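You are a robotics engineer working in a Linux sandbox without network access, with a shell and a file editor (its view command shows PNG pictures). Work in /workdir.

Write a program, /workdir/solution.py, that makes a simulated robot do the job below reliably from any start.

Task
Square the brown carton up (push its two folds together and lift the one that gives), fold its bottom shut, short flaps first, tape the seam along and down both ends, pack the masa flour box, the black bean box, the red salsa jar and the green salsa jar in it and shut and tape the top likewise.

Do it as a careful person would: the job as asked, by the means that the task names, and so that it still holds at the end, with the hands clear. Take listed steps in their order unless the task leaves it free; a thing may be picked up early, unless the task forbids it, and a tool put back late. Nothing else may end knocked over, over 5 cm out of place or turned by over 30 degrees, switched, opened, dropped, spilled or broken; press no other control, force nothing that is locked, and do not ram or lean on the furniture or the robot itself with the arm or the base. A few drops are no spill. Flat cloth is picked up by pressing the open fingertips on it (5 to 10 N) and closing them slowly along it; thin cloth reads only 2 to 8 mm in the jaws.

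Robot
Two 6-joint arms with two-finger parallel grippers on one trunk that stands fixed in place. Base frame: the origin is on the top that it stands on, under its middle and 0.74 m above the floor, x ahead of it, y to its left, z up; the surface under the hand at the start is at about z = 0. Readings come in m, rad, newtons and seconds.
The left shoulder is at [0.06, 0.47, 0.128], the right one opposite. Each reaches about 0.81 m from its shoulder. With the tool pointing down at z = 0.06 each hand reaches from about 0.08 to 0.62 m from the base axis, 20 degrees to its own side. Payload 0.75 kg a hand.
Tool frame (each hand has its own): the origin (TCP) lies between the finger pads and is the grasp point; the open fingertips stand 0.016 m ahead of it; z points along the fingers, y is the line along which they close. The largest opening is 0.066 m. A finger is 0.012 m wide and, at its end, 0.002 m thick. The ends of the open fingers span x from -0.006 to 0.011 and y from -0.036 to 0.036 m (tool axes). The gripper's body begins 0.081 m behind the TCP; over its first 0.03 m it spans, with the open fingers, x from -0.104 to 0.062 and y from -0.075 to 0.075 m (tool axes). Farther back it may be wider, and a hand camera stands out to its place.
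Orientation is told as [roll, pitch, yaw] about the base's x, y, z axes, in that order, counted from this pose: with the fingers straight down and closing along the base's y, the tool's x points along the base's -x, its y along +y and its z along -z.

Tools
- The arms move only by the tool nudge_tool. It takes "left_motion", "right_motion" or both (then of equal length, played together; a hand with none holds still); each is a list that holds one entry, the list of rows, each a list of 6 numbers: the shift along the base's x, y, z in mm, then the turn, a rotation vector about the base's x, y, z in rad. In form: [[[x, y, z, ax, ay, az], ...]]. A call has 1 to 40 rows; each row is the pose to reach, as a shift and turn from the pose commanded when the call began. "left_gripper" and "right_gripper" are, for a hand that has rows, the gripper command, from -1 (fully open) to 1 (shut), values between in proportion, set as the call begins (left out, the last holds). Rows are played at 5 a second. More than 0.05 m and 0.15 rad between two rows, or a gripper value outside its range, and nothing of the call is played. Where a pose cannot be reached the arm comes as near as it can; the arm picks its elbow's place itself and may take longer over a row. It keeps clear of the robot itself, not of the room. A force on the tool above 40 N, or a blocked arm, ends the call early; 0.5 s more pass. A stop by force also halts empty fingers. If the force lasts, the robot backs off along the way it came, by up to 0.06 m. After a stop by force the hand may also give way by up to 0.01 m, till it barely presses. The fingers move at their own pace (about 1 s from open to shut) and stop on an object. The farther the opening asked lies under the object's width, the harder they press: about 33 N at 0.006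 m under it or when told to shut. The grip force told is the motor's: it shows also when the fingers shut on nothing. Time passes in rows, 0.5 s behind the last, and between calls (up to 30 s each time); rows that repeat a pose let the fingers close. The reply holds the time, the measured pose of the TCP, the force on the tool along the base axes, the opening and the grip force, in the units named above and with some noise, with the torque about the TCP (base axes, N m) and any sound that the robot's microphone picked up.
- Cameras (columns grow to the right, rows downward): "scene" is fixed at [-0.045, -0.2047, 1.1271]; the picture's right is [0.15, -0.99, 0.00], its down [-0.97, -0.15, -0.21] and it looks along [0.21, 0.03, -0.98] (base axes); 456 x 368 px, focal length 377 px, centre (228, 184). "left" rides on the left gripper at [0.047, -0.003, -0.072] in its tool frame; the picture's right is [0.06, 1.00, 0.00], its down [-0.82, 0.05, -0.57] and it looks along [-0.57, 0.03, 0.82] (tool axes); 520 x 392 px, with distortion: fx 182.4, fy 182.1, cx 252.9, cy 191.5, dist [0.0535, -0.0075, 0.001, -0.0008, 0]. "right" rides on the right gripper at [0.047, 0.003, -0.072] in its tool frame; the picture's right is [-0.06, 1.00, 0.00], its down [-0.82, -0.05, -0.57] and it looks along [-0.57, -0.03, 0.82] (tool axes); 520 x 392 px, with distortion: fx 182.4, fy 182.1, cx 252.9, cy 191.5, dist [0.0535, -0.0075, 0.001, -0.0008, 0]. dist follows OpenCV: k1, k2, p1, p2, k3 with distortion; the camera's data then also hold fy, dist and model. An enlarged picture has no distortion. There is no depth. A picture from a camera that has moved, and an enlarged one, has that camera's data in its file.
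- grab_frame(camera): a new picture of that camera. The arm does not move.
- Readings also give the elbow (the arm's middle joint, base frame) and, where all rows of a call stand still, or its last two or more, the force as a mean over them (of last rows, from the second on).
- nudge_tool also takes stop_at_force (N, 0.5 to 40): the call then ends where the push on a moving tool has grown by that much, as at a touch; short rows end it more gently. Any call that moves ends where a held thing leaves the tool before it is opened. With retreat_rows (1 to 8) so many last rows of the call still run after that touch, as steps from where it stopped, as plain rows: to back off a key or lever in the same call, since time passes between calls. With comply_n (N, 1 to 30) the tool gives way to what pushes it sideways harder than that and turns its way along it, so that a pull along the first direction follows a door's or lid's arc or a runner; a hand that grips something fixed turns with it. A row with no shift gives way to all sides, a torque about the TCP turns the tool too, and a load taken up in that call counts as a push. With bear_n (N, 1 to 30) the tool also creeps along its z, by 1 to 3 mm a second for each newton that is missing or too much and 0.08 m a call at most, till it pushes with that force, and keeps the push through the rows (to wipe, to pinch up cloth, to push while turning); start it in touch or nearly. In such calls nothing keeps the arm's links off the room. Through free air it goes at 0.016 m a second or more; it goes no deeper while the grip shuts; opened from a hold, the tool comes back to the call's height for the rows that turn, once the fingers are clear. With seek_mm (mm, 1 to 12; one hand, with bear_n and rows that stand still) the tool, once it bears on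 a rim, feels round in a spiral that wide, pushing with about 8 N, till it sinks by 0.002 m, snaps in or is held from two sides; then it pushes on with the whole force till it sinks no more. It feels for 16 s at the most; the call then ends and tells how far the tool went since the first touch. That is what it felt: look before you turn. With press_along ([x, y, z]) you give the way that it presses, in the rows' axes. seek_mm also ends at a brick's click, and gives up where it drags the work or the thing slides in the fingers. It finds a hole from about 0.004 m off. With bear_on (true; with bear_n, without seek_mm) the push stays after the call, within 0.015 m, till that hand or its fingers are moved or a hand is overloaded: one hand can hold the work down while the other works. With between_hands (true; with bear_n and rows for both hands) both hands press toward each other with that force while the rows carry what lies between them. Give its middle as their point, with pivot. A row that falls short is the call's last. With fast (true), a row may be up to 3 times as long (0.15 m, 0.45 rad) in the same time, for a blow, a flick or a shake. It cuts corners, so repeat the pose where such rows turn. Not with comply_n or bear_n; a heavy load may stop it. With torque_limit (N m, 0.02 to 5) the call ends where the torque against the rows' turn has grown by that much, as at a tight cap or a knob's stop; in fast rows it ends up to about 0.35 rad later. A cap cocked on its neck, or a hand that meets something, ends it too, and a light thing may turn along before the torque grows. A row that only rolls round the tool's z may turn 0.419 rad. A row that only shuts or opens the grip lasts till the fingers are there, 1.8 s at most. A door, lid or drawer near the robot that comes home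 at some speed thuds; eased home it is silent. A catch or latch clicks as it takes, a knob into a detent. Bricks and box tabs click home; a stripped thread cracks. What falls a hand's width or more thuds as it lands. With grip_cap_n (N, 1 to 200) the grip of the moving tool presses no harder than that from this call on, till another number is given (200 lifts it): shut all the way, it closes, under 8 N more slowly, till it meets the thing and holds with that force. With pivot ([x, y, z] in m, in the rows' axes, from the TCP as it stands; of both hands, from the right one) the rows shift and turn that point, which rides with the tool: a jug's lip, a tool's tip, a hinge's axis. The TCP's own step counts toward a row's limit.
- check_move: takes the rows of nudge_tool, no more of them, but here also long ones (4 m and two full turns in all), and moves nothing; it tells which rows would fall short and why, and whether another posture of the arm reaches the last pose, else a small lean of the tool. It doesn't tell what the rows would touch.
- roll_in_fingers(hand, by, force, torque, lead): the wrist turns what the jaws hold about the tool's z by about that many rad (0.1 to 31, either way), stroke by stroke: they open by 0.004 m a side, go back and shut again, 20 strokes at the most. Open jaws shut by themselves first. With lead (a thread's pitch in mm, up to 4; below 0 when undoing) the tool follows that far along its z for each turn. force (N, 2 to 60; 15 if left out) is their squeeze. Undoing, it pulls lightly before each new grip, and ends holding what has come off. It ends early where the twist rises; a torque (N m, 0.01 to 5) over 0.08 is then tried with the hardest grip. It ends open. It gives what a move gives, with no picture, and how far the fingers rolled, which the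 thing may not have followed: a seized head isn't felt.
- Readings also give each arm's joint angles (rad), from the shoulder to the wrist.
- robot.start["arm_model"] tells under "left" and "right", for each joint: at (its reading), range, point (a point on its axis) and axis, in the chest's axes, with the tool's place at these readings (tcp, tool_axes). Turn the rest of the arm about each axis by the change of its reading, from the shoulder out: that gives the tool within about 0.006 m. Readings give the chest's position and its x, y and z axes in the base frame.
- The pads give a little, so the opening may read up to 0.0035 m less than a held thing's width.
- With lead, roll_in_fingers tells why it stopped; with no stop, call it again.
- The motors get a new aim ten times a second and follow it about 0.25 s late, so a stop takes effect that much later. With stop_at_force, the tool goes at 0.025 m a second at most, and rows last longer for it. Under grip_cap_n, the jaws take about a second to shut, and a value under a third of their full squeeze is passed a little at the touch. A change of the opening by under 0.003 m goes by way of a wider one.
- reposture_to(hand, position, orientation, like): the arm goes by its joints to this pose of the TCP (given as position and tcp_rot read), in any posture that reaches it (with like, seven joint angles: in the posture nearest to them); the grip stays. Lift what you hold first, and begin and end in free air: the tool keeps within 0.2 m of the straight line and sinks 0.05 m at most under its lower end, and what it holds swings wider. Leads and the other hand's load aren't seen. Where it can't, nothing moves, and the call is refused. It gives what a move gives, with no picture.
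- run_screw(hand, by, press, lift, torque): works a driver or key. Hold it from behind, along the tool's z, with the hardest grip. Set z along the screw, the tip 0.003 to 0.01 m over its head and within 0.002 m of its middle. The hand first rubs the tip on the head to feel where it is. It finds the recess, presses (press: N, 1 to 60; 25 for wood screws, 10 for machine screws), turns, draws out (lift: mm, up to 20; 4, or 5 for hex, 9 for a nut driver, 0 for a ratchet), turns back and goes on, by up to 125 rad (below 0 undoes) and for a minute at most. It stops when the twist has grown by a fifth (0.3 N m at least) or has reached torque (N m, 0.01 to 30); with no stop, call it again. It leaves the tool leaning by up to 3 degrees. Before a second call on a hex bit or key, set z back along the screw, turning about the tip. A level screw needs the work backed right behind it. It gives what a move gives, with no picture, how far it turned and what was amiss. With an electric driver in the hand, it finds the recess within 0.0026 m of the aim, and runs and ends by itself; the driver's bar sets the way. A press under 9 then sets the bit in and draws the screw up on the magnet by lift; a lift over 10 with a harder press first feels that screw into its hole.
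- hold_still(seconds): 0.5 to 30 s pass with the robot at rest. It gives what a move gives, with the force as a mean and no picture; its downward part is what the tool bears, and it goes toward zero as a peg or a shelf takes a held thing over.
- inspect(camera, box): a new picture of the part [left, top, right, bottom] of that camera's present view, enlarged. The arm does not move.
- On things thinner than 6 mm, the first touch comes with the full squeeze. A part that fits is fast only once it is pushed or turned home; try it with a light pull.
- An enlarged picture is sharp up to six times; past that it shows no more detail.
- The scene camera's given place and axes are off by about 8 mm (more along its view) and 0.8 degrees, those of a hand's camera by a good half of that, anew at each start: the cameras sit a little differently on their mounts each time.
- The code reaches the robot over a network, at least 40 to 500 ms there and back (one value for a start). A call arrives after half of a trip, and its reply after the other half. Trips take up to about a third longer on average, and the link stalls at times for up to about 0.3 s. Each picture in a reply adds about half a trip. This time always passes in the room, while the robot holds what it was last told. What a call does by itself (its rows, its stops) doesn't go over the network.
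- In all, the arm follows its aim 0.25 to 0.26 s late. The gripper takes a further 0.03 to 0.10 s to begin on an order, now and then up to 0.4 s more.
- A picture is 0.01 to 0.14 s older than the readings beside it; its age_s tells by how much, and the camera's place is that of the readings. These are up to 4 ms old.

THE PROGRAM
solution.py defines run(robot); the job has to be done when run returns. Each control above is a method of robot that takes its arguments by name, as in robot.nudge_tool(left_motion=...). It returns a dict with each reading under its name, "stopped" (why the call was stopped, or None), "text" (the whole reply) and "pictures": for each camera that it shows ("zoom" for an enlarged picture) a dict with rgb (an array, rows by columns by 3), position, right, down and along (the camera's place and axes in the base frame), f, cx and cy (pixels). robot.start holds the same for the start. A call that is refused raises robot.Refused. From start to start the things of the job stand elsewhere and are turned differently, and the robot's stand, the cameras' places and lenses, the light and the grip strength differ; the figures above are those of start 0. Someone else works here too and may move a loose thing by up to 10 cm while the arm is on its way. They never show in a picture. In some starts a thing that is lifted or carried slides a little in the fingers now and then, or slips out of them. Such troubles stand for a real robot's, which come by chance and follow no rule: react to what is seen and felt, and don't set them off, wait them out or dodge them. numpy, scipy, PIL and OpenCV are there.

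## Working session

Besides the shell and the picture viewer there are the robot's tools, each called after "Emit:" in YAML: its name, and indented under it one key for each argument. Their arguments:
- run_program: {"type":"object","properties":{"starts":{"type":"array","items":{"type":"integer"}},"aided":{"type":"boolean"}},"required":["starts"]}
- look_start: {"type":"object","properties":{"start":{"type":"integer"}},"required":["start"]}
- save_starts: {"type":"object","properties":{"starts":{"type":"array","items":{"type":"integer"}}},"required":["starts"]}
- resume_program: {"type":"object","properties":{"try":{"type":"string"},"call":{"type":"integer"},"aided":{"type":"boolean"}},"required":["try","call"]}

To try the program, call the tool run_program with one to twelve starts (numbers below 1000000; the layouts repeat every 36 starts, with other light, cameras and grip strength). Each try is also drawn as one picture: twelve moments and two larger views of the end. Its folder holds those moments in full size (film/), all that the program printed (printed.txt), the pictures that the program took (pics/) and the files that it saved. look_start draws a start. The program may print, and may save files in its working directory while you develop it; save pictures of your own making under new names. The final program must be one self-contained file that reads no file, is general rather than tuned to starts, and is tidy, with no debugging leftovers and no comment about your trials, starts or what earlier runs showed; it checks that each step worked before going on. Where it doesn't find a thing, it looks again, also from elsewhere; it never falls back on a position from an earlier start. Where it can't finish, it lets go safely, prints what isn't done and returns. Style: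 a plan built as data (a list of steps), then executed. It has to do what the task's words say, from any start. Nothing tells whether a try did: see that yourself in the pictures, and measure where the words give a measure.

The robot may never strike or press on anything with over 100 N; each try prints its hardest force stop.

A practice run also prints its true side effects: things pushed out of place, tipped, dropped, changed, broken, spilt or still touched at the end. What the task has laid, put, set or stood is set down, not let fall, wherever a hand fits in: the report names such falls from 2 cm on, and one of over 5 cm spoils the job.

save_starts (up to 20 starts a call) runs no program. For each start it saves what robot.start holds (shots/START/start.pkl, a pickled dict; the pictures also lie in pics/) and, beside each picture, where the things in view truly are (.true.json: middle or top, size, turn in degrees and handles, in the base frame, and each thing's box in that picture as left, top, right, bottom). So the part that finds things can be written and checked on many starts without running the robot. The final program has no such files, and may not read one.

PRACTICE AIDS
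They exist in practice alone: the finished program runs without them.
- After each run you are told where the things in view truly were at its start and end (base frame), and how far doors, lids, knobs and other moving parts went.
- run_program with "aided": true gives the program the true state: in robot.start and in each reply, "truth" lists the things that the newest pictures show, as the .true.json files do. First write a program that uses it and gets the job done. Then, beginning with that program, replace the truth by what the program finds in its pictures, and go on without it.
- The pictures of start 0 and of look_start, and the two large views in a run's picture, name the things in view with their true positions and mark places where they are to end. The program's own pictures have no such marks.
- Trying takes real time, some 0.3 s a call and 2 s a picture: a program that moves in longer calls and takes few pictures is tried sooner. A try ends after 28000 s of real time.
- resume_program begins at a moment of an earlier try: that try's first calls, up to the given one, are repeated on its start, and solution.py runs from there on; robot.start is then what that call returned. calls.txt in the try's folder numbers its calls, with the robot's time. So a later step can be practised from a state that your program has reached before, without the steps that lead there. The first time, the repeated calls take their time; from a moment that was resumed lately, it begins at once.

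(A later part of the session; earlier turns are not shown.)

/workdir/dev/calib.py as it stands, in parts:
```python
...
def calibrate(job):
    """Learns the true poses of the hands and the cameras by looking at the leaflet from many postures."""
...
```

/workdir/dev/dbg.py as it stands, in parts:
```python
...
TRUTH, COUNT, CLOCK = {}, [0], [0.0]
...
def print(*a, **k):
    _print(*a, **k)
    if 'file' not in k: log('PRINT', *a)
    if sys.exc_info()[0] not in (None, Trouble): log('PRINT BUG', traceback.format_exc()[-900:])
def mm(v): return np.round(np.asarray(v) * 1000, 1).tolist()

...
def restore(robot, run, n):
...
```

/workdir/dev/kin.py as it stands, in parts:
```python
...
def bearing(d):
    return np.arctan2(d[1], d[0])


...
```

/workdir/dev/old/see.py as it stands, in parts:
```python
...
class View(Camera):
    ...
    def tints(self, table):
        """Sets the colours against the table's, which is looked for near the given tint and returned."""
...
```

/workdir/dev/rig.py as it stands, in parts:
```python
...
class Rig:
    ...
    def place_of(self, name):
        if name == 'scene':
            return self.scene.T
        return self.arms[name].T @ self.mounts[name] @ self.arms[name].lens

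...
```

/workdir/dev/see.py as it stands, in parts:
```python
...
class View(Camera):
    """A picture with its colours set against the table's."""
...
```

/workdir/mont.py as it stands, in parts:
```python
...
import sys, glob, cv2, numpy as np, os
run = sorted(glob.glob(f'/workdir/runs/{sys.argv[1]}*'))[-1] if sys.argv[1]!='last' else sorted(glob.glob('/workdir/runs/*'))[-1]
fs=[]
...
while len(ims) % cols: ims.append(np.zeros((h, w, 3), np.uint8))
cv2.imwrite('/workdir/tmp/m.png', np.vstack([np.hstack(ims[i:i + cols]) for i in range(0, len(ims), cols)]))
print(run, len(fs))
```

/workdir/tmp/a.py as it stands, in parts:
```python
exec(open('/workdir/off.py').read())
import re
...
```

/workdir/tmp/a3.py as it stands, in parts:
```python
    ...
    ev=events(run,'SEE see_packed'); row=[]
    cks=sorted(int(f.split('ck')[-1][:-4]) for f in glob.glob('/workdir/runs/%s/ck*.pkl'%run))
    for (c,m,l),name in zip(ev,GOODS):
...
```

Emit:
run_program:
  starts: [40,16,14,42,37,39,41,43,50,52]
  aided: true

```text
start 40: the program ran to its end; ended at 96 s after 59 calls; force stops 0; side effects: none; picture: runs/086_start40/film.png
truly, at the start (base frame, m): masa flour box middle [0.286, -0.074, 0.038], turned 124.0 degrees; brown carton inside top [0.052, -0.245, 0.079], turned -90.0 degrees; black bean box middle [0.337, -0.205, 0.033], turned -3.0 degrees; red salsa jar middle [0.184, 0.087, 0.036], turned 50.0 degrees; green salsa jar middle [0.148, -0.031, 0.036], turned -75.0 degrees; red tape gun middle [0.315, -0.443, 0.029], turned -86.0 degrees; brown carton back top flap middle [0.186, -0.395, 0.011], turned to 0.0 degrees (shut 90.0, open 0.0); carton leaflet middle [0.531, -0.3, 0.133], turned -90.0 degrees; brown carton back wall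 middle [0.097, -0.395, 0.011], turned to 178.0 degrees (shut 90.0, open 0.0); brown carton front top flap middle [0.186, -0.245, 0.002], turned to 0.0 degrees (shut 90.0, open 0.0); brown carton left top flap middle [0.182, -0.215, 0.008], turned to 0.0 degrees (shut 90.0, open 0.0); brown carton back bottom flap middle [0.008, -0.395, 0.011], turned to 0.0 degrees (shut 90.0, open 0.0)
truly, at the end (base frame, m): masa flour box middle [0.286, -0.074, 0.038], turned 124.0 degrees; brown carton inside top [0.052, -0.245, 0.079], turned -90.0 degrees; black bean box middle [0.337, -0.205, 0.033], turned -3.0 degrees; red salsa jar middle [0.184, 0.087, 0.036], turned 50.0 degrees; green salsa jar middle [0.148, -0.031, 0.036], turned -75.0 degrees; brown carton back top flap middle [0.186, -0.395, 0.011], turned to 0.0 degrees (shut 90.0, open 0.0); red tape gun middle [0.315, -0.443, 0.029], turned -86.0 degrees; brown carton back wall middle [0.097, -0.395, 0.011], turned to 178.0 degrees (shut 90.0, open 0.0); brown carton front top flap middle [0.186, -0.245, 0.002], turned to 0.0 degrees (shut 90.0, open 0.0); brown carton left top flap middle [0.182, -0.215, 0.008], turned to 0.0 degrees (shut 90.0, open 0.0); brown carton back bottom flap middle [0.008, -0.395, 0.011], turned to 0.0 degrees (shut 90.0, open 0.0); brown carton left wall middle [0.097, -0.215, 0.008], turned to 2.0 degrees (shut 90.0, open 0.0); carton leaflet middle [0.531, -0.3, 0.133], turned -90.0 degrees; brown carton front bottom flap middle [0.008, -0.245, 0.002], turned to 0.0 degrees (shut 90.0, open 0.0); brown carton left bottom flap middle [0.012, -0.215, 0.008], turned to 0.0 degrees (shut 90.0, open 0.0)
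truly, parts that move: brown carton back top flap turns from 90 (shut) to 0 (open) degrees: 0 at the start, 0 to 0 on the way, 0 at the end; brown carton back wall turns from 90 (shut) to 0 (open) degrees: 178 at the start, 178 to 178 on the way, 178 at the end; brown carton front top flap turns from 90 (shut) to 0 (open) degrees: 0 at the start, 0 to 0 on the way, 0 at the end; brown carton left top flap turns from 90 (shut) to 0 (open) degrees: 0 at the start, 0 to 0 on the way, 0 at the end; brown carton back bottom flap turns from 90 (shut) to 0 (open) degrees: 0 at the start, 0 to 0 on the way, 0 at the end; brown carton left wall turns from 90 (shut) to 0 (open) degrees: 2 at the start, 2 to 2 on the way, 2 at the end; brown carton front bottom flap turns from 90 (shut) to 0 (open) degrees: 0 at the start, 0 to 0 on the way, 0 at the end; brown carton left bottom flap turns from 90 (shut) to 0 (open) degrees: 0 at the start, 0 to 0 on the way, 0 at the end
cal failed the leaflet was not seen well enough to calibrate on

start 16: the program ran to its end; ended at 91 s after 59 calls; force stops 0; side effects: none; picture: runs/086_start16/film.png
truly, at the start (base frame, m): masa flour box middle [0.346, -0.14, 0.038], turned 103.0 degrees; brown carton inside top [0.038, -0.266, 0.079], turned -81.0 degrees; black bean box middle [0.239, 0.041, 0.033], turned -162.0 degrees; red salsa jar middle [0.044, -0.085, 0.036], turned -89.0 degrees; green salsa jar middle [0.331, -0.004, 0.036], turned 170.0 degrees; red tape gun middle [0.325, -0.411, 0.029], turned -84.0 degrees; brown carton back top flap middle [0.194, -0.392, 0.011], turned to 0.0 degrees (shut 90.0, open 0.0); brown carton back wall middle [0.107, -0.407, 0.011], turned to 178.0 degrees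 (shut 90.0, open 0.0); brown carton front top flap middle [0.17, -0.244, 0.002], turned to 0.0 degrees (shut 90.0, open 0.0); brown carton left top flap middle [0.161, -0.215, 0.008], turned to 0.0 degrees (shut 90.0, open 0.0); brown carton back bottom flap middle [0.019, -0.421, 0.011], turned to 0.0 degrees (shut 90.0, open 0.0); carton leaflet middle [0.571, -0.289, 0.133], turned -76.0 degrees; brown carton left wall middle [0.078, -0.229, 0.008], turned to 2.0 degrees (shut 90.0, open 0.0); brown carton front bottom flap middle [-0.005, -0.273, 0.002], turned to 0.0 degrees (shut 90.0, open 0.0); brown carton left bottom flap middle [-0.006, -0.243, 0.008], turned to 0.0 degrees (shut 90.0, open 0.0)
truly, at the end (base frame, m): masa flour box middle [0.346, -0.14, 0.038], turned 103.0 degrees; brown carton inside top [0.038, -0.266, 0.079], turned -81.0 degrees; black bean box middle [0.239, 0.041, 0.033], turned -162.0 degrees; red salsa jar middle [0.044, -0.085, 0.036], turned -89.0 degrees; green salsa jar middle [0.331, -0.004, 0.036], turned 170.0 degrees; brown carton back top flap middle [0.194, -0.392, 0.011], turned to 0.0 degrees (shut 90.0, open 0.0); red tape gun middle [0.325, -0.411, 0.029], turned -84.0 degrees; brown carton back wall middle [0.107, -0.407, 0.011], turned to 178.0 degrees (shut 90.0, open 0.0); brown carton front top flap middle [0.17, -0.244, 0.002], turned to 0.0 degrees (shut 90.0, open 0.0); brown carton back bottom flap middle [0.019, -0.421, 0.011], turned to 0.0 degrees (shut 90.0, open 0.0); brown carton left top flap middle [0.161, -0.215, 0.008], turned to 0.0 degrees (shut 90.0, open 0.0); brown carton left wall middle [0.078, -0.229, 0.008], turned to 2.0 degrees (shut 90.0, open 0.0); brown carton front bottom flap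 middle [-0.005, -0.273, 0.002], turned to 0.0 degrees (shut 90.0, open 0.0); brown carton left bottom flap middle [-0.006, -0.243, 0.008], turned to 0.0 degrees (shut 90.0, open 0.0); carton leaflet middle [0.571, -0.289, 0.133], turned -76.0 degrees
truly, parts that move: brown carton back top flap turns from 90 (shut) to 0 (open) degrees: 0 at the start, 0 to 0 on the way, 0 at the end; brown carton back wall turns from 90 (shut) to 0 (open) degrees: 178 at the start, 178 to 178 on the way, 178 at the end; brown carton front top flap turns from 90 (shut) to 0 (open) degrees: 0 at the start, 0 to 0 on the way, 0 at the end; brown carton left top flap turns from 90 (shut) to 0 (open) degrees: 0 at the start, 0 to 0 on the way, 0 at the end; brown carton back bottom flap turns from 90 (shut) to 0 (open) degrees: 0 at the start, 0 to 0 on the way, 0 at the end; brown carton left wall turns from 90 (shut) to 0 (open) degrees: 2 at the start, 2 to 2 on the way, 2 at the end; brown carton front bottom flap turns from 90 (shut) to 0 (open) degrees: 0 at the start, 0 to 0 on the way, 0 at the end; brown carton left bottom flap turns from 90 (shut) to 0 (open) degrees: 0 at the start, 0 to 0 on the way, 0 at the end

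start 14: the program ran to its end; ended at 116 s after 59 calls; force stops 0; side effects: none; picture: runs/086_start14/film.png
truly, at the start (base frame, m): masa flour box middle [0.369, -0.117, 0.038], turned -162.0 degrees; brown carton inside top [0.081, -0.305, 0.079], turned -82.0 degrees; black bean box middle [0.276, -0.084, 0.033], turned -82.0 degrees; red salsa jar middle [0.128, -0.043, 0.036], turned -152.0 degrees; green salsa jar middle [0.286, 0.024, 0.036], turned -35.0 degrees; red tape gun middle [0.319, -0.416, 0.029], turned -86.0 degrees; brown carton left top flap middle [0.205, -0.256, 0.008], turned to 0.0 degrees (shut 90.0, open 0.0); brown carton front top flap middle [0.213, -0.286, 0.002], turned to 0.0 degrees (shut 90.0, open 0.0); brown carton back top flap middle [0.234, -0.434, 0.011], turned to 0.0 degrees (shut 90.0, open 0.0); brown carton left wall middle [0.121, -0.268, 0.008], turned to 2.0 degrees (shut 90.0, open 0.0); brown carton back wall middle [0.146, -0.447, 0.011], turned to 178.0 degrees (shut 90.0, open 0.0); brown carton left bottom flap middle [0.037, -0.281, 0.008], turned to 0.0 degrees (shut 90.0, open 0.0); brown carton front bottom flap middle [0.037, -0.311, 0.002], turned to 0.0 degrees (shut 90.0, open 0.0); carton leaflet middle [0.609, -0.216, 0.133], turned -88.0 degrees; brown carton back bottom flap middle [0.058, -0.459, 0.011], turned to 0.0 degrees (shut 90.0, open 0.0)
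truly, at the end (base frame, m): masa flour box middle [0.369, -0.117, 0.038], turned -162.0 degrees; brown carton inside top [0.081, -0.305, 0.079], turned -82.0 degrees; black bean box middle [0.276, -0.084, 0.033], turned -82.0 degrees; red salsa jar middle [0.128, -0.043, 0.036], turned -152.0 degrees; green salsa jar middle [0.286, 0.024, 0.036], turned -35.0 degrees; brown carton back top flap middle [0.234, -0.434, 0.011], turned to 0.0 degrees (shut 90.0, open 0.0); red tape gun middle [0.319, -0.416, 0.029], turned -86.0 degrees; brown carton back wall middle [0.146, -0.447, 0.011], turned to 178.0 degrees (shut 90.0, open 0.0); brown carton front top flap middle [0.213, -0.286, 0.002], turned to 0.0 degrees (shut 90.0, open 0.0); brown carton left top flap middle [0.205, -0.256, 0.008], turned to 0.0 degrees (shut 90.0, open 0.0); brown carton back bottom flap middle [0.058, -0.459, 0.011], turned to 0.0 degrees (shut 90.0, open 0.0); brown carton left wall middle [0.121, -0.268, 0.008], turned to 2.0 degrees (shut 90.0, open 0.0); brown carton front bottom flap middle [0.037, -0.311, 0.002], turned to 0.0 degrees (shut 90.0, open 0.0); brown carton left bottom flap middle [0.037, -0.281, 0.008], turned to 0.0 degrees (shut 90.0, open 0.0)
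truly, parts that move: brown carton left top flap turns from 90 (shut) to 0 (open) degrees: 0 at the start, 0 to 0 on the way, 0 at the end; brown carton front top flap turns from 90 (shut) to 0 (open) degrees: 0 at the start, 0 to 0 on the way, 0 at the end; brown carton back top flap turns from 90 (shut) to 0 (open) degrees: 0 at the start, 0 to 0 on the way, 0 at the end; brown carton left wall turns from 90 (shut) to 0 (open) degrees: 2 at the start, 2 to 2 on the way, 2 at the end; brown carton back wall turns from 90 (shut) to 0 (open) degrees: 178 at the start, 178 to 178 on the way, 178 at the end; brown carton left bottom flap turns from 90 (shut) to 0 (open) degrees: 0 at the start, 0 to 0 on the way, 0 at the end; brown carton front bottom flap turns from 90 (shut) to 0 (open) degrees: 0 at the start, 0 to 0 on the way, 0 at the end; brown carton back bottom flap turns from 90 (shut) to 0 (open) degrees: 0 at the start, 0 to 0 on the way, 0 at the end

start 42: the program ran to its end; ended at 116 s after 59 calls; force stops 0; side effects: none; picture: runs/086_start42/film.png
truly, at the start (base frame, m): masa flour box middle [0.25, -0.184, 0.038], turned -104.0 degrees; brown carton inside top [0.002, -0.263, 0.079], turned -95.0 degrees; black bean box middle [0.305, -0.28, 0.033], turned -4.0 degrees; red salsa jar middle [0.148, 0.073, 0.036], turned 179.0 degrees; green salsa jar middle [0.015, -0.109, 0.036], turned -179.0 degrees; carton leaflet middle [0.479, -0.291, 0.133], turned -89.0 degrees; red tape gun middle [0.278, -0.497, 0.029], turned -81.0 degrees; brown carton back top flap middle [0.122, -0.425, 0.011], turned to 0.0 degrees (shut 90.0, open 0.0); brown carton front top flap middle [0.135, -0.275, 0.002], turned to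 0.0 degrees (shut 90.0, open 0.0); brown carton left top flap middle [0.134, -0.245, 0.008], turned to 0.0 degrees (shut 90.0, open 0.0); brown carton back wall middle [0.033, -0.417, 0.011], turned to 178.0 degrees (shut 90.0, open 0.0)
truly, at the end (base frame, m): masa flour box middle [0.25, -0.184, 0.038], turned -104.0 degrees; brown carton inside top [0.002, -0.263, 0.079], turned -95.0 degrees; black bean box middle [0.305, -0.28, 0.033], turned -4.0 degrees; red salsa jar middle [0.148, 0.073, 0.036], turned 179.0 degrees; green salsa jar middle [0.015, -0.109, 0.036], turned -179.0 degrees; red tape gun middle [0.278, -0.497, 0.029], turned -81.0 degrees; brown carton back top flap middle [0.122, -0.425, 0.011], turned to 0.0 degrees (shut 90.0, open 0.0); brown carton front top flap middle [0.135, -0.275, 0.002], turned to 0.0 degrees (shut 90.0, open 0.0); brown carton left top flap middle [0.134, -0.245, 0.008], turned to 0.0 degrees (shut 90.0, open 0.0); brown carton back wall middle [0.033, -0.417, 0.011], turned to 178.0 degrees (shut 90.0, open 0.0); carton leaflet middle [0.479, -0.291, 0.133], turned -89.0 degrees; brown carton left wall middle [0.049, -0.237, 0.008], turned to 2.0 degrees (shut 90.0, open 0.0); brown carton back bottom flap middle [-0.055, -0.409, 0.011], turned to 0.0 degrees (shut 90.0, open 0.0); brown carton front bottom flap middle [-0.042, -0.259, 0.002], turned to 0.0 degrees (shut 90.0, open 0.0); brown carton left bottom flap middle [-0.035, -0.23, 0.008], turned to 0.0 degrees (shut 90.0, open 0.0)
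truly, parts that move: brown carton back top flap turns from 90 (shut) to 0 (open) degrees: 0 at the start, 0 to 0 on the way, 0 at the end; brown carton front top flap turns from 90 (shut) to 0 (open) degrees: 0 at the start, 0 to 0 on the way, 0 at the end; brown carton left top flap turns from 90 (shut) to 0 (open) degrees: 0 at the start, 0 to 0 on the way, 0 at the end; brown carton back wall turns from 90 (shut) to 0 (open) degrees: 178 at the start, 178 to 178 on the way, 178 at the end; brown carton left wall turns from 90 (shut) to 0 (open) degrees: 2 at the start, 2 to 2 on the way, 2 at the end; brown carton back bottom flap turns from 90 (shut) to 0 (open) degrees: 0 at the start, 0 to 0 on the way, 0 at the end; brown carton front bottom flap turns from 90 (shut) to 0 (open) degrees: 0 at the start, 0 to 0 on the way, 0 at the end; brown carton left bottom flap turns from 90 (shut) to 0 (open) degrees: 0 at the start, 0 to 0 on the way, 0 at the end

start 37: the program ran to its end; ended at 94 s after 59 calls; force stops 0; side effects: none; picture: runs/086_start37/film.png
truly, at the start (base frame, m): masa flour box middle [0.305, 0.028, 0.038], turned 100.0 degrees; brown carton inside top [0.05, -0.233, 0.079], turned -90.0 degrees; black bean box middle [0.22, -0.069, 0.033], turned -131.0 degrees; red salsa jar middle [0.389, -0.048, 0.036], turned -157.0 degrees; green salsa jar middle [0.091, -0.072, 0.036], turned 159.0 degrees; red tape gun middle [0.324, -0.428, 0.029], turned -88.0 degrees; brown carton back top flap middle [0.184, -0.382, 0.011], turned to 0.0 degrees (shut 90.0, open 0.0); brown carton back wall middle [0.095, -0.383, 0.011], turned to 178.0 degrees (shut 90.0, open 0.0); carton leaflet middle [0.599, -0.258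, 0.133], turned -105.0 degrees; brown carton front top flap middle [0.183, -0.233, 0.002], turned to 0.0 degrees (shut 90.0, open 0.0); brown carton left top flap middle [0.179, -0.202, 0.008], turned to 0.0 degrees (shut 90.0, open 0.0); brown carton back bottom flap middle [0.006, -0.384, 0.011], turned to 0.0 degrees (shut 90.0, open 0.0)
truly, at the end (base frame, m): masa flour box middle [0.305, 0.028, 0.038], turned 100.0 degrees; brown carton inside top [0.05, -0.233, 0.079], turned -90.0 degrees; black bean box middle [0.22, -0.069, 0.033], turned -131.0 degrees; red salsa jar middle [0.389, -0.048, 0.036], turned -157.0 degrees; green salsa jar middle [0.091, -0.072, 0.036], turned 159.0 degrees; brown carton back top flap middle [0.184, -0.382, 0.011], turned to 0.0 degrees (shut 90.0, open 0.0); red tape gun middle [0.324, -0.428, 0.029], turned -88.0 degrees; brown carton back wall middle [0.095, -0.383, 0.011], turned to 178.0 degrees (shut 90.0, open 0.0); brown carton front top flap middle [0.183, -0.233, 0.002], turned to 0.0 degrees (shut 90.0, open 0.0); brown carton back bottom flap middle [0.006, -0.384, 0.011], turned to 0.0 degrees (shut 90.0, open 0.0); brown carton left top flap middle [0.179, -0.202, 0.008], turned to 0.0 degrees (shut 90.0, open 0.0); brown carton left wall middle [0.094, -0.203, 0.008], turned to 2.0 degrees (shut 90.0, open 0.0); brown carton front bottom flap middle [0.005, -0.234, 0.002], turned to 0.0 degrees (shut 90.0, open 0.0); brown carton left bottom flap middle [0.009, -0.204, 0.008], turned to 0.0 degrees (shut 90.0, open 0.0); carton leaflet middle [0.599, -0.258, 0.133], turned -105.0 degrees
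truly, parts that move: brown carton back top flap turns from 90 (shut) to 0 (open) degrees: 0 at the start, 0 to 0 on the way, 0 at the end; brown carton back wall turns from 90 (shut) to 0 (open) degrees: 178 at the start, 178 to 178 on the way, 178 at the end; brown carton front top flap turns from 90 (shut) to 0 (open) degrees: 0 at the start, 0 to 0 on the way, 0 at the end; brown carton left top flap turns from 90 (shut) to 0 (open) degrees: 0 at the start, 0 to 0 on the way, 0 at the end; brown carton back bottom flap turns from 90 (shut) to 0 (open) degrees: 0 at the start, 0 to 0 on the way, 0 at the end; brown carton left wall turns from 90 (shut) to 0 (open) degrees: 2 at the start, 2 to 2 on the way, 2 at the end; brown carton front bottom flap turns from 90 (shut) to 0 (open) degrees: 0 at the start, 0 to 0 on the way, 0 at the end; brown carton left bottom flap turns from 90 (shut) to 0 (open) degrees: 0 at the start, 0 to 0 on the way, 0 at the end

start 39: the program ran to its end; ended at 96 s after 59 calls; force stops 0; side effects: none; picture: runs/086_start39/film.png
truly, at the start (base frame, m): masa flour box middle [0.143, 0.043, 0.038], turned 114.0 degrees; brown carton inside top [0.004, -0.229, 0.079], turned -73.0 degrees; black bean box middle [0.375, -0.117, 0.033], turned 21.0 degrees; red salsa jar middle [0.267, -0.12, 0.036], turned 112.0 degrees; green salsa jar middle [0.283, 0.009, 0.036], turned 46.0 degrees; red tape gun middle [0.316, -0.373, 0.029], turned -87.0 degrees; carton leaflet middle [0.552, -0.331, 0.133], turned -83.0 degrees; brown carton right top flap middle [0.18, -0.363, 0.004], turned to -0.0 degrees (shut 90.0, open 0.0); brown carton back top flap middle [0.175, -0.333, 0.011], turned to 0.0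 degrees (shut 90.0, open 0.0); brown carton back wall middle [0.09, -0.359, 0.011], turned to 178.0 degrees (shut 90.0, open 0.0); brown carton back bottom flap middle [0.005, -0.385, 0.011], turned to 0.0 degrees (shut 90.0, open 0.0); brown carton front top flap middle [0.132, -0.19, 0.002], turned to 0.0 degrees (shut 90.0, open 0.0)
truly, at the end (base frame, m): masa flour box middle [0.143, 0.043, 0.038], turned 114.0 degrees; brown carton inside top [0.004, -0.229, 0.079], turned -73.0 degrees; black bean box middle [0.375, -0.117, 0.033], turned 21.0 degrees; red salsa jar middle [0.267, -0.12, 0.036], turned 112.0 degrees; green salsa jar middle [0.283, 0.009, 0.036], turned 46.0 degrees; red tape gun middle [0.316, -0.373, 0.029], turned -87.0 degrees; brown carton back top flap middle [0.175, -0.333, 0.011], turned to 0.0 degrees (shut 90.0, open 0.0); brown carton back wall middle [0.09, -0.359, 0.011], turned to 178.0 degrees (shut 90.0, open 0.0); brown carton back bottom flap middle [0.005, -0.385, 0.011], turned to 0.0 degrees (shut 90.0, open 0.0); brown carton front top flap middle [0.132, -0.19, 0.002], turned to 0.0 degrees (shut 90.0, open 0.0); brown carton left top flap middle [0.119, -0.162, 0.008], turned to 0.0 degrees (shut 90.0, open 0.0); carton leaflet middle [0.552, -0.331, 0.133], turned -83.0 degrees; brown carton left wall middle [0.038, -0.187, 0.008], turned to 2.0 degrees (shut 90.0, open 0.0); brown carton front bottom flap middle [-0.038, -0.241, 0.002], turned to 0.0 degrees (shut 90.0, open 0.0); brown carton left bottom flap middle [-0.043, -0.211, 0.008], turned to 0.0 degrees (shut 90.0, open 0.0)
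truly, parts that move: brown carton right top flap turns from 90 (shut) to 0 (open) degrees: -0 at the start, -0 to -0 on the way, -0 at the end; brown carton back top flap turns from 90 (shut) to 0 (open) degrees: 0 at the start, 0 to 0 on the way, 0 at the end; brown carton back wall turns from 90 (shut) to 0 (open) degrees: 178 at the start, 178 to 178 on the way, 178 at the end; brown carton back bottom flap turns from 90 (shut) to 0 (open) degrees: 0 at the start, 0 to 0 on the way, 0 at the end; brown carton front top flap turns from 90 (shut) to 0 (open) degrees: 0 at the start, 0 to 0 on the way, 0 at the end; brown carton left top flap turns from 90 (shut) to 0 (open) degrees: 0 at the start, 0 to 0 on the way, 0 at the end; brown carton left wall turns from 90 (shut) to 0 (open) degrees: 2 at the start, 2 to 2 on the way, 2 at the end; brown carton front bottom flap turns from 90 (shut) to 0 (open) degrees: 0 at the start, 0 to 0 on the way, 0 at the end

start 41: the program ran to its end; ended at 97 s after 59 calls; force stops 0; side effects: none; picture: runs/086_start41/film.png
truly, at the start (base frame, m): masa flour box middle [0.368, -0.031, 0.038], turned 176.0 degrees; brown carton inside top [0.029, -0.248, 0.079], turned -75.0 degrees; black bean box middle [0.268, -0.114, 0.033], turned -87.0 degrees; red salsa jar middle [0.17, -0.062, 0.036], turned 157.0 degrees; green salsa jar middle [0.231, 0.181, 0.036], turned 60.0 degrees; red tape gun middle [0.312, -0.425, 0.029], turned -90.0 degrees; brown carton back top flap middle [0.196, -0.359, 0.011], turned to 0.0 degrees (shut 90.0, open 0.0); carton leaflet middle [0.574, -0.317, 0.133], turned -108.0 degrees; brown carton back wall middle [0.11, -0.381, 0.011], turned to 178.0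 degrees (shut 90.0, open 0.0); brown carton front top flap middle [0.158, -0.214, 0.002], turned to 0.0 degrees (shut 90.0, open 0.0); brown carton left top flap middle [0.147, -0.186, 0.008], turned to 0.0 degrees (shut 90.0, open 0.0); brown carton back bottom flap middle [0.025, -0.404, 0.011], turned to 0.0 degrees (shut 90.0, open 0.0)
truly, at the end (base frame, m): masa flour box middle [0.368, -0.031, 0.038], turned 176.0 degrees; brown carton inside top [0.029, -0.248, 0.079], turned -75.0 degrees; black bean box middle [0.268, -0.114, 0.033], turned -87.0 degrees; red salsa jar middle [0.17, -0.062, 0.036], turned 157.0 degrees; green salsa jar middle [0.231, 0.181, 0.036], turned 60.0 degrees; red tape gun middle [0.312, -0.425, 0.029], turned -90.0 degrees; brown carton back top flap middle [0.196, -0.359, 0.011], turned to 0.0 degrees (shut 90.0, open 0.0); brown carton back wall middle [0.11, -0.381, 0.011], turned to 178.0 degrees (shut 90.0, open 0.0); brown carton back bottom flap middle [0.025, -0.404, 0.011], turned to 0.0 degrees (shut 90.0, open 0.0); brown carton front top flap middle [0.158, -0.214, 0.002], turned to 0.0 degrees (shut 90.0, open 0.0); brown carton left top flap middle [0.147, -0.186, 0.008], turned to 0.0 degrees (shut 90.0, open 0.0); brown carton left wall middle [0.065, -0.207, 0.008], turned to 2.0 degrees (shut 90.0, open 0.0); brown carton front bottom flap middle [-0.014, -0.259, 0.002], turned to 0.0 degrees (shut 90.0, open 0.0); brown carton left bottom flap middle [-0.017, -0.229, 0.008], turned to 0.0 degrees (shut 90.0, open 0.0); carton leaflet middle [0.574, -0.317, 0.133], turned -108.0 degrees
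truly, parts that move: brown carton back top flap turns from 90 (shut) to 0 (open) degrees: 0 at the start, 0 to 0 on the way, 0 at the end; brown carton back wall turns from 90 (shut) to 0 (open) degrees: 178 at the start, 178 to 178 on the way, 178 at the end; brown carton front top flap turns from 90 (shut) to 0 (open) degrees: 0 at the start, 0 to 0 on the way, 0 at the end; brown carton left top flap turns from 90 (shut) to 0 (open) degrees: 0 at the start, 0 to 0 on the way, 0 at the end; brown carton back bottom flap turns from 90 (shut) to 0 (open) degrees: 0 at the start, 0 to 0 on the way, 0 at the end; brown carton left wall turns from 90 (shut) to 0 (open) degrees: 2 at the start, 2 to 2 on the way, 2 at the end; brown carton front bottom flap turns from 90 (shut) to 0 (open) degrees: 0 at the start, 0 to 0 on the way, 0 at the end; brown carton left bottom flap turns from 90 (shut) to 0 (open) degrees: 0 at the start, 0 to 0 on the way, 0 at the end

start 43: the program ran to its end; ended at 94 s after 59 calls; force stops 0; side effects: none; picture: runs/086_start43/film.png
truly, at the start (base frame, m): masa flour box middle [0.375, -0.082, 0.038], turned -3.0 degrees; brown carton inside top [0.052, -0.245, 0.079], turned -90.0 degrees; black bean box middle [0.379, -0.235, 0.033], turned 15.0 degrees; red salsa jar middle [0.129, -0.061, 0.036], turned 149.0 degrees; green salsa jar middle [0.202, 0.059, 0.036], turned 43.0 degrees; brown carton back top flap middle [0.186, -0.395, 0.011], turned to 0.0 degrees (shut 90.0, open 0.0); red tape gun middle [0.315, -0.444, 0.029], turned -86.0 degrees; brown carton front top flap middle [0.186, -0.245, 0.002], turned to 0.0 degrees (shut 90.0, open 0.0); brown carton left top flap middle [0.182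, -0.215, 0.008], turned to 0.0 degrees (shut 90.0, open 0.0); carton leaflet middle [0.531, -0.3, 0.133], turned -90.0 degrees; brown carton back wall middle [0.097, -0.395, 0.011], turned to 178.0 degrees (shut 90.0, open 0.0); brown carton left wall middle [0.097, -0.215, 0.008], turned to 2.0 degrees (shut 90.0, open 0.0); brown carton back bottom flap middle [0.008, -0.395, 0.011], turned to 0.0 degrees (shut 90.0, open 0.0); brown carton left bottom flap middle [0.012, -0.215, 0.008], turned to 0.0 degrees (shut 90.0, open 0.0); brown carton front bottom flap middle [0.008, -0.245, 0.002], turned to 0.0 degrees (shut 90.0, open 0.0)
truly, at the end (base frame, m): masa flour box middle [0.375, -0.082, 0.038], turned -3.0 degrees; brown carton inside top [0.052, -0.245, 0.079], turned -90.0 degrees; black bean box middle [0.379, -0.235, 0.033], turned 15.0 degrees; red salsa jar middle [0.129, -0.061, 0.036], turned 149.0 degrees; green salsa jar middle [0.202, 0.059, 0.036], turned 43.0 degrees; brown carton back top flap middle [0.186, -0.395, 0.011], turned to 0.0 degrees (shut 90.0, open 0.0); red tape gun middle [0.315, -0.444, 0.029], turned -86.0 degrees; brown carton back wall middle [0.097, -0.395, 0.011], turned to 178.0 degrees (shut 90.0, open 0.0); brown carton front top flap middle [0.186, -0.245, 0.002], turned to 0.0 degrees (shut 90.0, open 0.0); brown carton left top flap middle [0.182, -0.215, 0.008], turned to 0.0 degrees (shut 90.0, open 0.0); brown carton back bottom flap middle [0.008, -0.395, 0.011], turned to 0.0 degrees (shut 90.0, open 0.0); brown carton left wall middle [0.097, -0.215, 0.008], turned to 2.0 degrees (shut 90.0, open 0.0); brown carton front bottom flap middle [0.008, -0.245, 0.002], turned to 0.0 degrees (shut 90.0, open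 0.0); carton leaflet middle [0.531, -0.3, 0.133], turned -90.0 degrees; brown carton left bottom flap middle [0.012, -0.215, 0.008], turned to 0.0 degrees (shut 90.0, open 0.0)
truly, parts that move: brown carton back top flap turns from 90 (shut) to 0 (open) degrees: 0 at the start, 0 to 0 on the way, 0 at the end; brown carton front top flap turns from 90 (shut) to 0 (open) degrees: 0 at the start, 0 to 0 on the way, 0 at the end; brown carton left top flap turns from 90 (shut) to 0 (open) degrees: 0 at the start, 0 to 0 on the way, 0 at the end; brown carton back wall turns from 90 (shut) to 0 (open) degrees: 178 at the start, 178 to 178 on the way, 178 at the end; brown carton left wall turns from 90 (shut) to 0 (open) degrees: 2 at the start, 2 to 2 on the way, 2 at the end; brown carton back bottom flap turns from 90 (shut) to 0 (open) degrees: 0 at the start, 0 to 0 on the way, 0 at the end; brown carton left bottom flap turns from 90 (shut) to 0 (open) degrees: 0 at the start, 0 to 0 on the way, 0 at the end; brown carton front bottom flap turns from 90 (shut) to 0 (open) degrees: 0 at the start, 0 to 0 on the way, 0 at the end

start 50: the program ran to its end; ended at 90 s after 59 calls; force stops 0; side effects: none; picture: runs/086_start50/film.png
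truly, at the start (base frame, m): masa flour box middle [0.369, -0.117, 0.038], turned -162.0 degrees; brown carton inside top [0.081, -0.305, 0.079], turned -82.0 degrees; black bean box middle [0.276, -0.084, 0.033], turned -82.0 degrees; red salsa jar middle [0.128, -0.043, 0.036], turned -152.0 degrees; green salsa jar middle [0.286, 0.024, 0.036], turned -35.0 degrees; red tape gun middle [0.319, -0.416, 0.029], turned -86.0 degrees; brown carton back top flap middle [0.234, -0.434, 0.011], turned to 0.0 degrees (shut 90.0, open 0.0); brown carton front top flap middle [0.213, -0.286, 0.002], turned to 0.0 degrees (shut 90.0, open 0.0); brown carton back wall middle [0.146, -0.447, 0.011], turned to 178.0 degrees (shut 90.0, open 0.0); brown carton left top flap middle [0.205, -0.256, 0.008], turned to 0.0 degrees (shut 90.0, open 0.0); brown carton left wall middle [0.121, -0.268, 0.008], turned to 2.0 degrees (shut 90.0, open 0.0); brown carton back bottom flap middle [0.058, -0.459, 0.011], turned to 0.0 degrees (shut 90.0, open 0.0); brown carton front bottom flap middle [0.037, -0.311, 0.002], turned to 0.0 degrees (shut 90.0, open 0.0); brown carton left bottom flap middle [0.037, -0.281, 0.008], turned to 0.0 degrees (shut 90.0, open 0.0); carton leaflet middle [0.609, -0.216, 0.133], turned -88.0 degrees
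truly, at the end (base frame, m): masa flour box middle [0.369, -0.117, 0.038], turned -162.0 degrees; brown carton inside top [0.081, -0.305, 0.079], turned -82.0 degrees; black bean box middle [0.276, -0.084, 0.033], turned -82.0 degrees; red salsa jar middle [0.128, -0.043, 0.036], turned -152.0 degrees; green salsa jar middle [0.286, 0.024, 0.036], turned -35.0 degrees; brown carton back top flap middle [0.234, -0.434, 0.011], turned to 0.0 degrees (shut 90.0, open 0.0); red tape gun middle [0.319, -0.416, 0.029], turned -86.0 degrees; brown carton back wall middle [0.146, -0.447, 0.011], turned to 178.0 degrees (shut 90.0, open 0.0); brown carton front top flap middle [0.213, -0.286, 0.002], turned to 0.0 degrees (shut 90.0, open 0.0); brown carton left top flap middle [0.205, -0.256, 0.008], turned to 0.0 degrees (shut 90.0, open 0.0); brown carton back bottom flap middle [0.058, -0.459, 0.011], turned to 0.0 degrees (shut 90.0, open 0.0); brown carton left wall middle [0.121, -0.268, 0.008], turned to 2.0 degrees (shut 90.0, open 0.0); brown carton front bottom flap middle [0.037, -0.311, 0.002], turned to 0.0 degrees (shut 90.0, open 0.0); brown carton left bottom flap middle [0.037, -0.281, 0.008], turned to 0.0 degrees (shut 90.0, open 0.0)
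truly, parts that move: brown carton back top flap turns from 90 (shut) to 0 (open) degrees: 0 at the start, 0 to 0 on the way, 0 at the end; brown carton front top flap turns from 90 (shut) to 0 (open) degrees: 0 at the start, 0 to 0 on the way, 0 at the end; brown carton back wall turns from 90 (shut) to 0 (open) degrees: 178 at the start, 178 to 178 on the way, 178 at the end; brown carton left top flap turns from 90 (shut) to 0 (open) degrees: 0 at the start, 0 to 0 on the way, 0 at the end; brown carton left wall turns from 90 (shut) to 0 (open) degrees: 2 at the start, 2 to 2 on the way, 2 at the end; brown carton back bottom flap turns from 90 (shut) to 0 (open) degrees: 0 at the start, 0 to 0 on the way, 0 at the end; brown carton front bottom flap turns from 90 (shut) to 0 (open) degrees: 0 at the start, 0 to 0 on the way, 0 at the end; brown carton left bottom flap turns from 90 (shut) to 0 (open) degrees: 0 at the start, 0 to 0 on the way, 0 at the end

start 52: the program ran to its end; ended at 98 s after 59 calls; force stops 0; side effects: none; picture: runs/086_start52/film.png
truly, at the start (base frame, m): masa flour box middle [0.346, -0.139, 0.038], turned 103.0 degrees; brown carton inside top [0.039, -0.266, 0.079], turned -81.0 degrees; black bean box middle [0.239, 0.041, 0.033], turned -162.0 degrees; red salsa jar middle [0.044, -0.085, 0.036], turned -89.0 degrees; green salsa jar middle [0.331, -0.004, 0.036], turned 170.0 degrees; red tape gun middle [0.325, -0.411, 0.029], turned -83.0 degrees; brown carton back top flap middle [0.194, -0.392, 0.011], turned to 0.0 degrees (shut 90.0, open 0.0); brown carton front top flap middle [0.17, -0.244, 0.002], turned to 0.0 degrees (shut 90.0, open 0.0); brown carton back wall middle [0.107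, -0.407, 0.011], turned to 178.0 degrees (shut 90.0, open 0.0); carton leaflet middle [0.571, -0.288, 0.133], turned -76.0 degrees; brown carton left top flap middle [0.162, -0.215, 0.008], turned to 0.0 degrees (shut 90.0, open 0.0); brown carton left wall middle [0.078, -0.229, 0.008], turned to 2.0 degrees (shut 90.0, open 0.0); brown carton back bottom flap middle [0.019, -0.421, 0.011], turned to 0.0 degrees (shut 90.0, open 0.0); brown carton front bottom flap middle [-0.005, -0.273, 0.002], turned to 0.0 degrees (shut 90.0, open 0.0); brown carton left bottom flap middle [-0.006, -0.243, 0.008], turned to 0.0 degrees (shut 90.0, open 0.0)
truly, at the end (base frame, m): masa flour box middle [0.346, -0.139, 0.038], turned 103.0 degrees; brown carton inside top [0.039, -0.266, 0.079], turned -81.0 degrees; black bean box middle [0.239, 0.041, 0.033], turned -162.0 degrees; red salsa jar middle [0.044, -0.085, 0.036], turned -89.0 degrees; green salsa jar middle [0.331, -0.004, 0.036], turned 170.0 degrees; brown carton back top flap middle [0.194, -0.392, 0.011], turned to 0.0 degrees (shut 90.0, open 0.0); red tape gun middle [0.325, -0.411, 0.029], turned -83.0 degrees; brown carton back wall middle [0.107, -0.407, 0.011], turned to 178.0 degrees (shut 90.0, open 0.0); brown carton front top flap middle [0.17, -0.244, 0.002], turned to 0.0 degrees (shut 90.0, open 0.0); brown carton back bottom flap middle [0.019, -0.421, 0.011], turned to 0.0 degrees (shut 90.0, open 0.0); brown carton left top flap middle [0.162, -0.215, 0.008], turned to 0.0 degrees (shut 90.0, open 0.0); brown carton left wall middle [0.078, -0.229, 0.008], turned to 2.0 degrees (shut 90.0, open 0.0); brown carton front bottom flap middle [-0.005, -0.273, 0.002], turned to 0.0 degrees (shut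 90.0, open 0.0); brown carton left bottom flap middle [-0.006, -0.243, 0.008], turned to 0.0 degrees (shut 90.0, open 0.0); carton leaflet middle [0.571, -0.288, 0.133], turned -76.0 degrees
truly, parts that move: brown carton back top flap turns from 90 (shut) to 0 (open) degrees: 0 at the start, 0 to 0 on the way, 0 at the end; brown carton front top flap turns from 90 (shut) to 0 (open) degrees: 0 at the start, 0 to 0 on the way, 0 at the end; brown carton back wall turns from 90 (shut) to 0 (open) degrees: 178 at the start, 178 to 178 on the way, 178 at the end; brown carton left top flap turns from 90 (shut) to 0 (open) degrees: 0 at the start, 0 to 0 on the way, 0 at the end; brown carton left wall turns from 90 (shut) to 0 (open) degrees: 2 at the start, 2 to 2 on the way, 2 at the end; brown carton back bottom flap turns from 90 (shut) to 0 (open) degrees: 0 at the start, 0 to 0 on the way, 0 at the end; brown carton front bottom flap turns from 90 (shut) to 0 (open) degrees: 0 at the start, 0 to 0 on the way, 0 at the end; brown carton left bottom flap turns from 90 (shut) to 0 (open) degrees: 0 at the start, 0 to 0 on the way, 0 at the end
```

```bash
cd /workdir && cat > rec.py <<'EOF'
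"""Offline replay of dev/collect.py records (runs/086_*)."""
exec(open('/workdir/off.py').read())
RUNS = sorted(os.path.basename(d) for d in glob.glob('/workdir/runs/*') if os.path.exists(d + '/rec.pkl'))
def load(run, stage):
    cks = sorted(int(os.path.basename(f)[2:-4]) for f in glob.glob('/workdir/runs/%s/ck*.pkl' % run))
    job, _ = restore(None, run, cks[stage])
    d = pickle.load(open('/workdir/runs/%s/rec.pkl' % run, 'rb'))
    TRUTH.clear(); TRUTH.update(d['truth'])
    return job, d['rec']
def mkview(job, r):
    K, T = r['K'], r['told']
    v = View(dict(rgb=cv2.imdecode(r['png'], 1), f=K[0, 0], fy=K[1, 1], cx=K[0, 2], cy=K[1, 2], position=T[:3, 3], right=T[:3, 0], down=T[:3, 1], along=T[:3, 2]), job.tints[r['name']])
    for s, a in job.arms.items(): a.raw, a.told = r['raws'][s], r['tolds'][s]
    v.T = job.place_of(r['name']); v.free = r['free'].astype(np.float32); v.name, v.tag = r['name'], r['tag']
    return v
def grid(ims, cols, name='m.png', w=320):
    ims = [cv2.resize(x if x.ndim == 3 else np.dstack([x] * 3), (w, int(w * 0.77)), interpolation=cv2.INTER_AREA) for x in ims]
    while len(ims) % cols: ims.append(ims[0] * 0)
    cv2.imwrite('/workdir/tmp/' + name, np.vstack([np.hstack(ims[i:i + cols]) for i in range(0, len(ims), cols)])[..., ::-1])
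def replay_cal(run):
    job, rec = load(run, 0)
    it = iter([r for r in rec if r['tag'] == 'cal'])
    nxt = [next(it)]
    def look(name, around):
        r = nxt[0]; assert r['name'] == name, (r['name'], name)
        v = mkview(job, r); nxt[0] = next(it, None); return v
    def travel(arm, *a, **k):
        if nxt[0]:
            for s, a in job.arms.items(): a.raw, a.told = nxt[0]['raws'][s], nxt[0]['tolds'][s]
    job.look, job.travel, job.rest = look, travel, lambda: None
    try: calibrate(job); ok = True
    except Trouble as t: ok = False
    del job.look, job.travel, job.rest
    return job, rec, ok
EOF
cat > tmp/c1.py <<'EOF'
exec(open('/workdir/rec.py').read())
_ls, _ts, _ms = locate_sheet, track_sheet, match_sheets
M = []
def match_sheets(a, b):
    r = _ms(a, b); M.append(0 if r is None else len(r[1])); return r
def locate_sheet(scene, views, guess):
    del M[:]
    r = _ls(scene, views, guess)
    print('  locate', M, None if r is None else (mm(r[:3, 3]), round(np.degrees(bearing(r[:3, 2]))), round(np.degrees(np.arcsin(r[2, 2])))))
    return r
def track_sheet(scene, views, sheet):
    r = _ts(scene, views, sheet); print('  track', len(r[0]), [0 if s is None else len(s[0]) for s in r[1]]); return r
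for run in RUNS:
    if len(sys.argv) > 1 and not run.endswith(tuple(sys.argv[1:])): continue
    job, rec, ok = replay_cal(run)
    t = TRUTH['carton leaflet']
    print(run, ok, mm(t['centre']), round(t['yaw'] + 90), np.degrees(job.left.offset).round(1), np.degrees(job.right.offset).round(1))
EOF
python tmp/c1.py; ./mont.py 086_start40 zoom 4 320 0:16
```

```text
  locate [155, 75, 138] ([540.2, -241.8, 159.4], -3, -36)
  locate [131, 55, 124, 91, 134, 70, 119] ([543.6, -211.6, 155.6], -2, -35)
  track 120 [95, 96, 92, 99, 106, 98, 116, 118, 108, 117, 117, 105, 110, 107]
  track 147 [115, 114, 112, 114, 125, 118, 136, 142, 134, 138, 139, 121, 132, 131]
086_start14 True [609.0, -216.0, 133.0] 2 [ 0.  -0.2  0.6  1.2  1.9 -0.9] [ 0.9 -0.1  0.1 -0.8 -0.1  2.4]
  locate [184, 80, 130] ([535.0, -251.8, 162.0], 16, -30)
  locate [203, 106, 150, 66, 149, 108, 179] ([540.9, -254.9, 157.5], 16, -30)
  track 128 [116, 107, 111, 89, 113, 101, 112, 89, 107, 89, 72, 54, 107, 103]
  track 127 [113, 105, 110, 87, 113, 99, 112, 91, 112, 96, 83, 54, 109, 103]
086_start16 True [571.0, -289.0, 133.0] 14 [ 0.4  0.2 -0.2 -2.1 -0.3 -2. ] [-0.4 -0.1  0.3 -0.6  1.  -0.3]
  locate [172, 93, 139] ([549.0, -283.1, 129.3], -16, -33)
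  locate [166, 152, 139, 144, 188, 135, 158] ([558.3, -262.5, 128.6], -13, -32)
  track 97 [80, 80, 67, 74, 78, 74, 81, 83, 74, 82, 82, 80, 73, 82]
  track 96 [80, 81, 67, 75, 78, 75, 81, 83, 74, 82, 82, 80, 74, 82]
086_start37 True [599.0, -258.0, 133.0] -15 [-0.1  0.4 -0.3  0.9  1.7 -0.9] [-0.   0.3  0.2  1.   0.2 -0.9]
  locate [262, 171, 245] ([538.1, -310.2, 161.8], 10, -32)
  locate [275, 164, 243, 61, 212, 174, 260] ([533.8, -299.3, 172.0], 9, -31)
  track 149 [115, 102, 107, 91, 124, 113, 113, 101, 99, 0, 67, 0, 106, 111]
  track 137 [110, 103, 100, 87, 127, 104, 109, 112, 122, 117, 118, 86, 118, 126]
086_start39 True [552.0, -331.0, 133.0] 7 [ 1.1  0.2 -0.3 -2.7  1.4 -3.3] [-1.5 -0.1  0.5  4.  -0.6 -3.2]
  locate [223, 209, 206] ([530.8, -286.8, 152.6], -4, -28)
  locate [225, 214, 206, 134, 218, 208, 260] ([531.9, -276.4, 147.3], -1, -30)
  track 145 [114, 108, 110, 111, 124, 107, 117, 0, 0, 123, 0, 0, 112, 0]
086_start40 False [531.0, -300.0, 133.0] 0 [0. 0. 0. 0. 0. 0.] [0. 0. 0. 0. 0. 0.]
  locate [224, 126, 180] ([583.9, -294.2, 152.9], -19, -27)
  locate [257, 253, 245, 230, 303, 228, 299] ([594.9, -297.8, 149.8], -20, -30)
  track 132 [120, 116, 118, 112, 125, 113, 120, 131, 124, 130, 130, 123, 124, 125]
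  track 130 [118, 116, 117, 115, 123, 113, 120, 129, 122, 128, 128, 121, 122, 124]
086_start41 True [574.0, -317.0, 133.0] -18 [-0.9  0.3 -0.1  2.6  0.8  1.6] [ 0.4 -0.3  0.4 -1.2  0.2  4.5]
  locate [173, 111, 178] ([462.6, -286.5, 151.8], 4, -31)
  locate [156, 99, 143, 74, 147, 107, 167] ([466.1, -278.6, 138.2], 2, -31)
  track 159 [98, 104, 104, 97, 117, 108, 115, 122, 119, 123, 126, 0, 124, 123]
  track 160 [102, 110, 108, 99, 120, 112, 116, 135, 124, 131, 135, 118, 130, 128]
086_start42 True [479.0, -291.0, 133.0] 1 [-1.3  1.2 -1.3  0.1 -3.2 -2.9] [ 0.4  0.2  0.1 -4.8  1.  -0.8]
  locate [160, 89, 152] ([485.3, -258.0, 171.4], -11, -30)
  locate [146, 55, 122, 68, 127, 48, 85] ([494.1, -250.0, 173.1], -5, -30)
  track 137 [104, 102, 108, 87, 116, 100, 111, 123, 117, 117, 123, 103, 121, 121]
  track 136 [106, 104, 107, 83, 111, 102, 114, 118, 115, 115, 122, 103, 120, 123]
086_start43 True [531.0, -300.0, 133.0] 0 [0.3 0.1 0.1 0.4 0.8 1.3] [-0.7 -0.3 -0.   3.2 -0.8  5.4]
  locate [149, 90, 148] ([607.4, -245.8, 140.7], 0, -28)
  locate [182, 116, 168, 117, 187, 167, 219] ([608.4, -208.9, 142.0], 0, -29)
  track 160 [112, 121, 114, 125, 137, 120, 139, 142, 133, 139, 0, 124, 134, 131]
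  track 160 [106, 117, 110, 119, 132, 116, 133, 151, 133, 137, 145, 127, 128, 130]
086_start50 True [609.0, -216.0, 133.0] 2 [ 0.2 -0.2  0.7  1.3  1.8 -0.6] [ 1.  -0.1  0.1 -0.8 -0.1  2. ]
  locate [271, 180, 195] ([532.5, -280.2, 159.5], 11, -31)
  locate [283, 247, 231, 129, 266, 236, 308] ([540.2, -282.2, 154.4], 13, -31)
  track 129 [122, 109, 115, 95, 122, 111, 124, 119, 122, 103, 110, 74, 125, 115]
  track 131 [124, 110, 117, 100, 124, 113, 126, 121, 127, 112, 113, 76, 128, 119]
086_start52 True [571.0, -288.0, 133.0] 14 [ 0.4 -0.   0.  -2.2 -0.3 -2. ] [-0.2 -0.1  0.3 -0.6  1.   0.1]
/workdir/runs/086_start40 16
```

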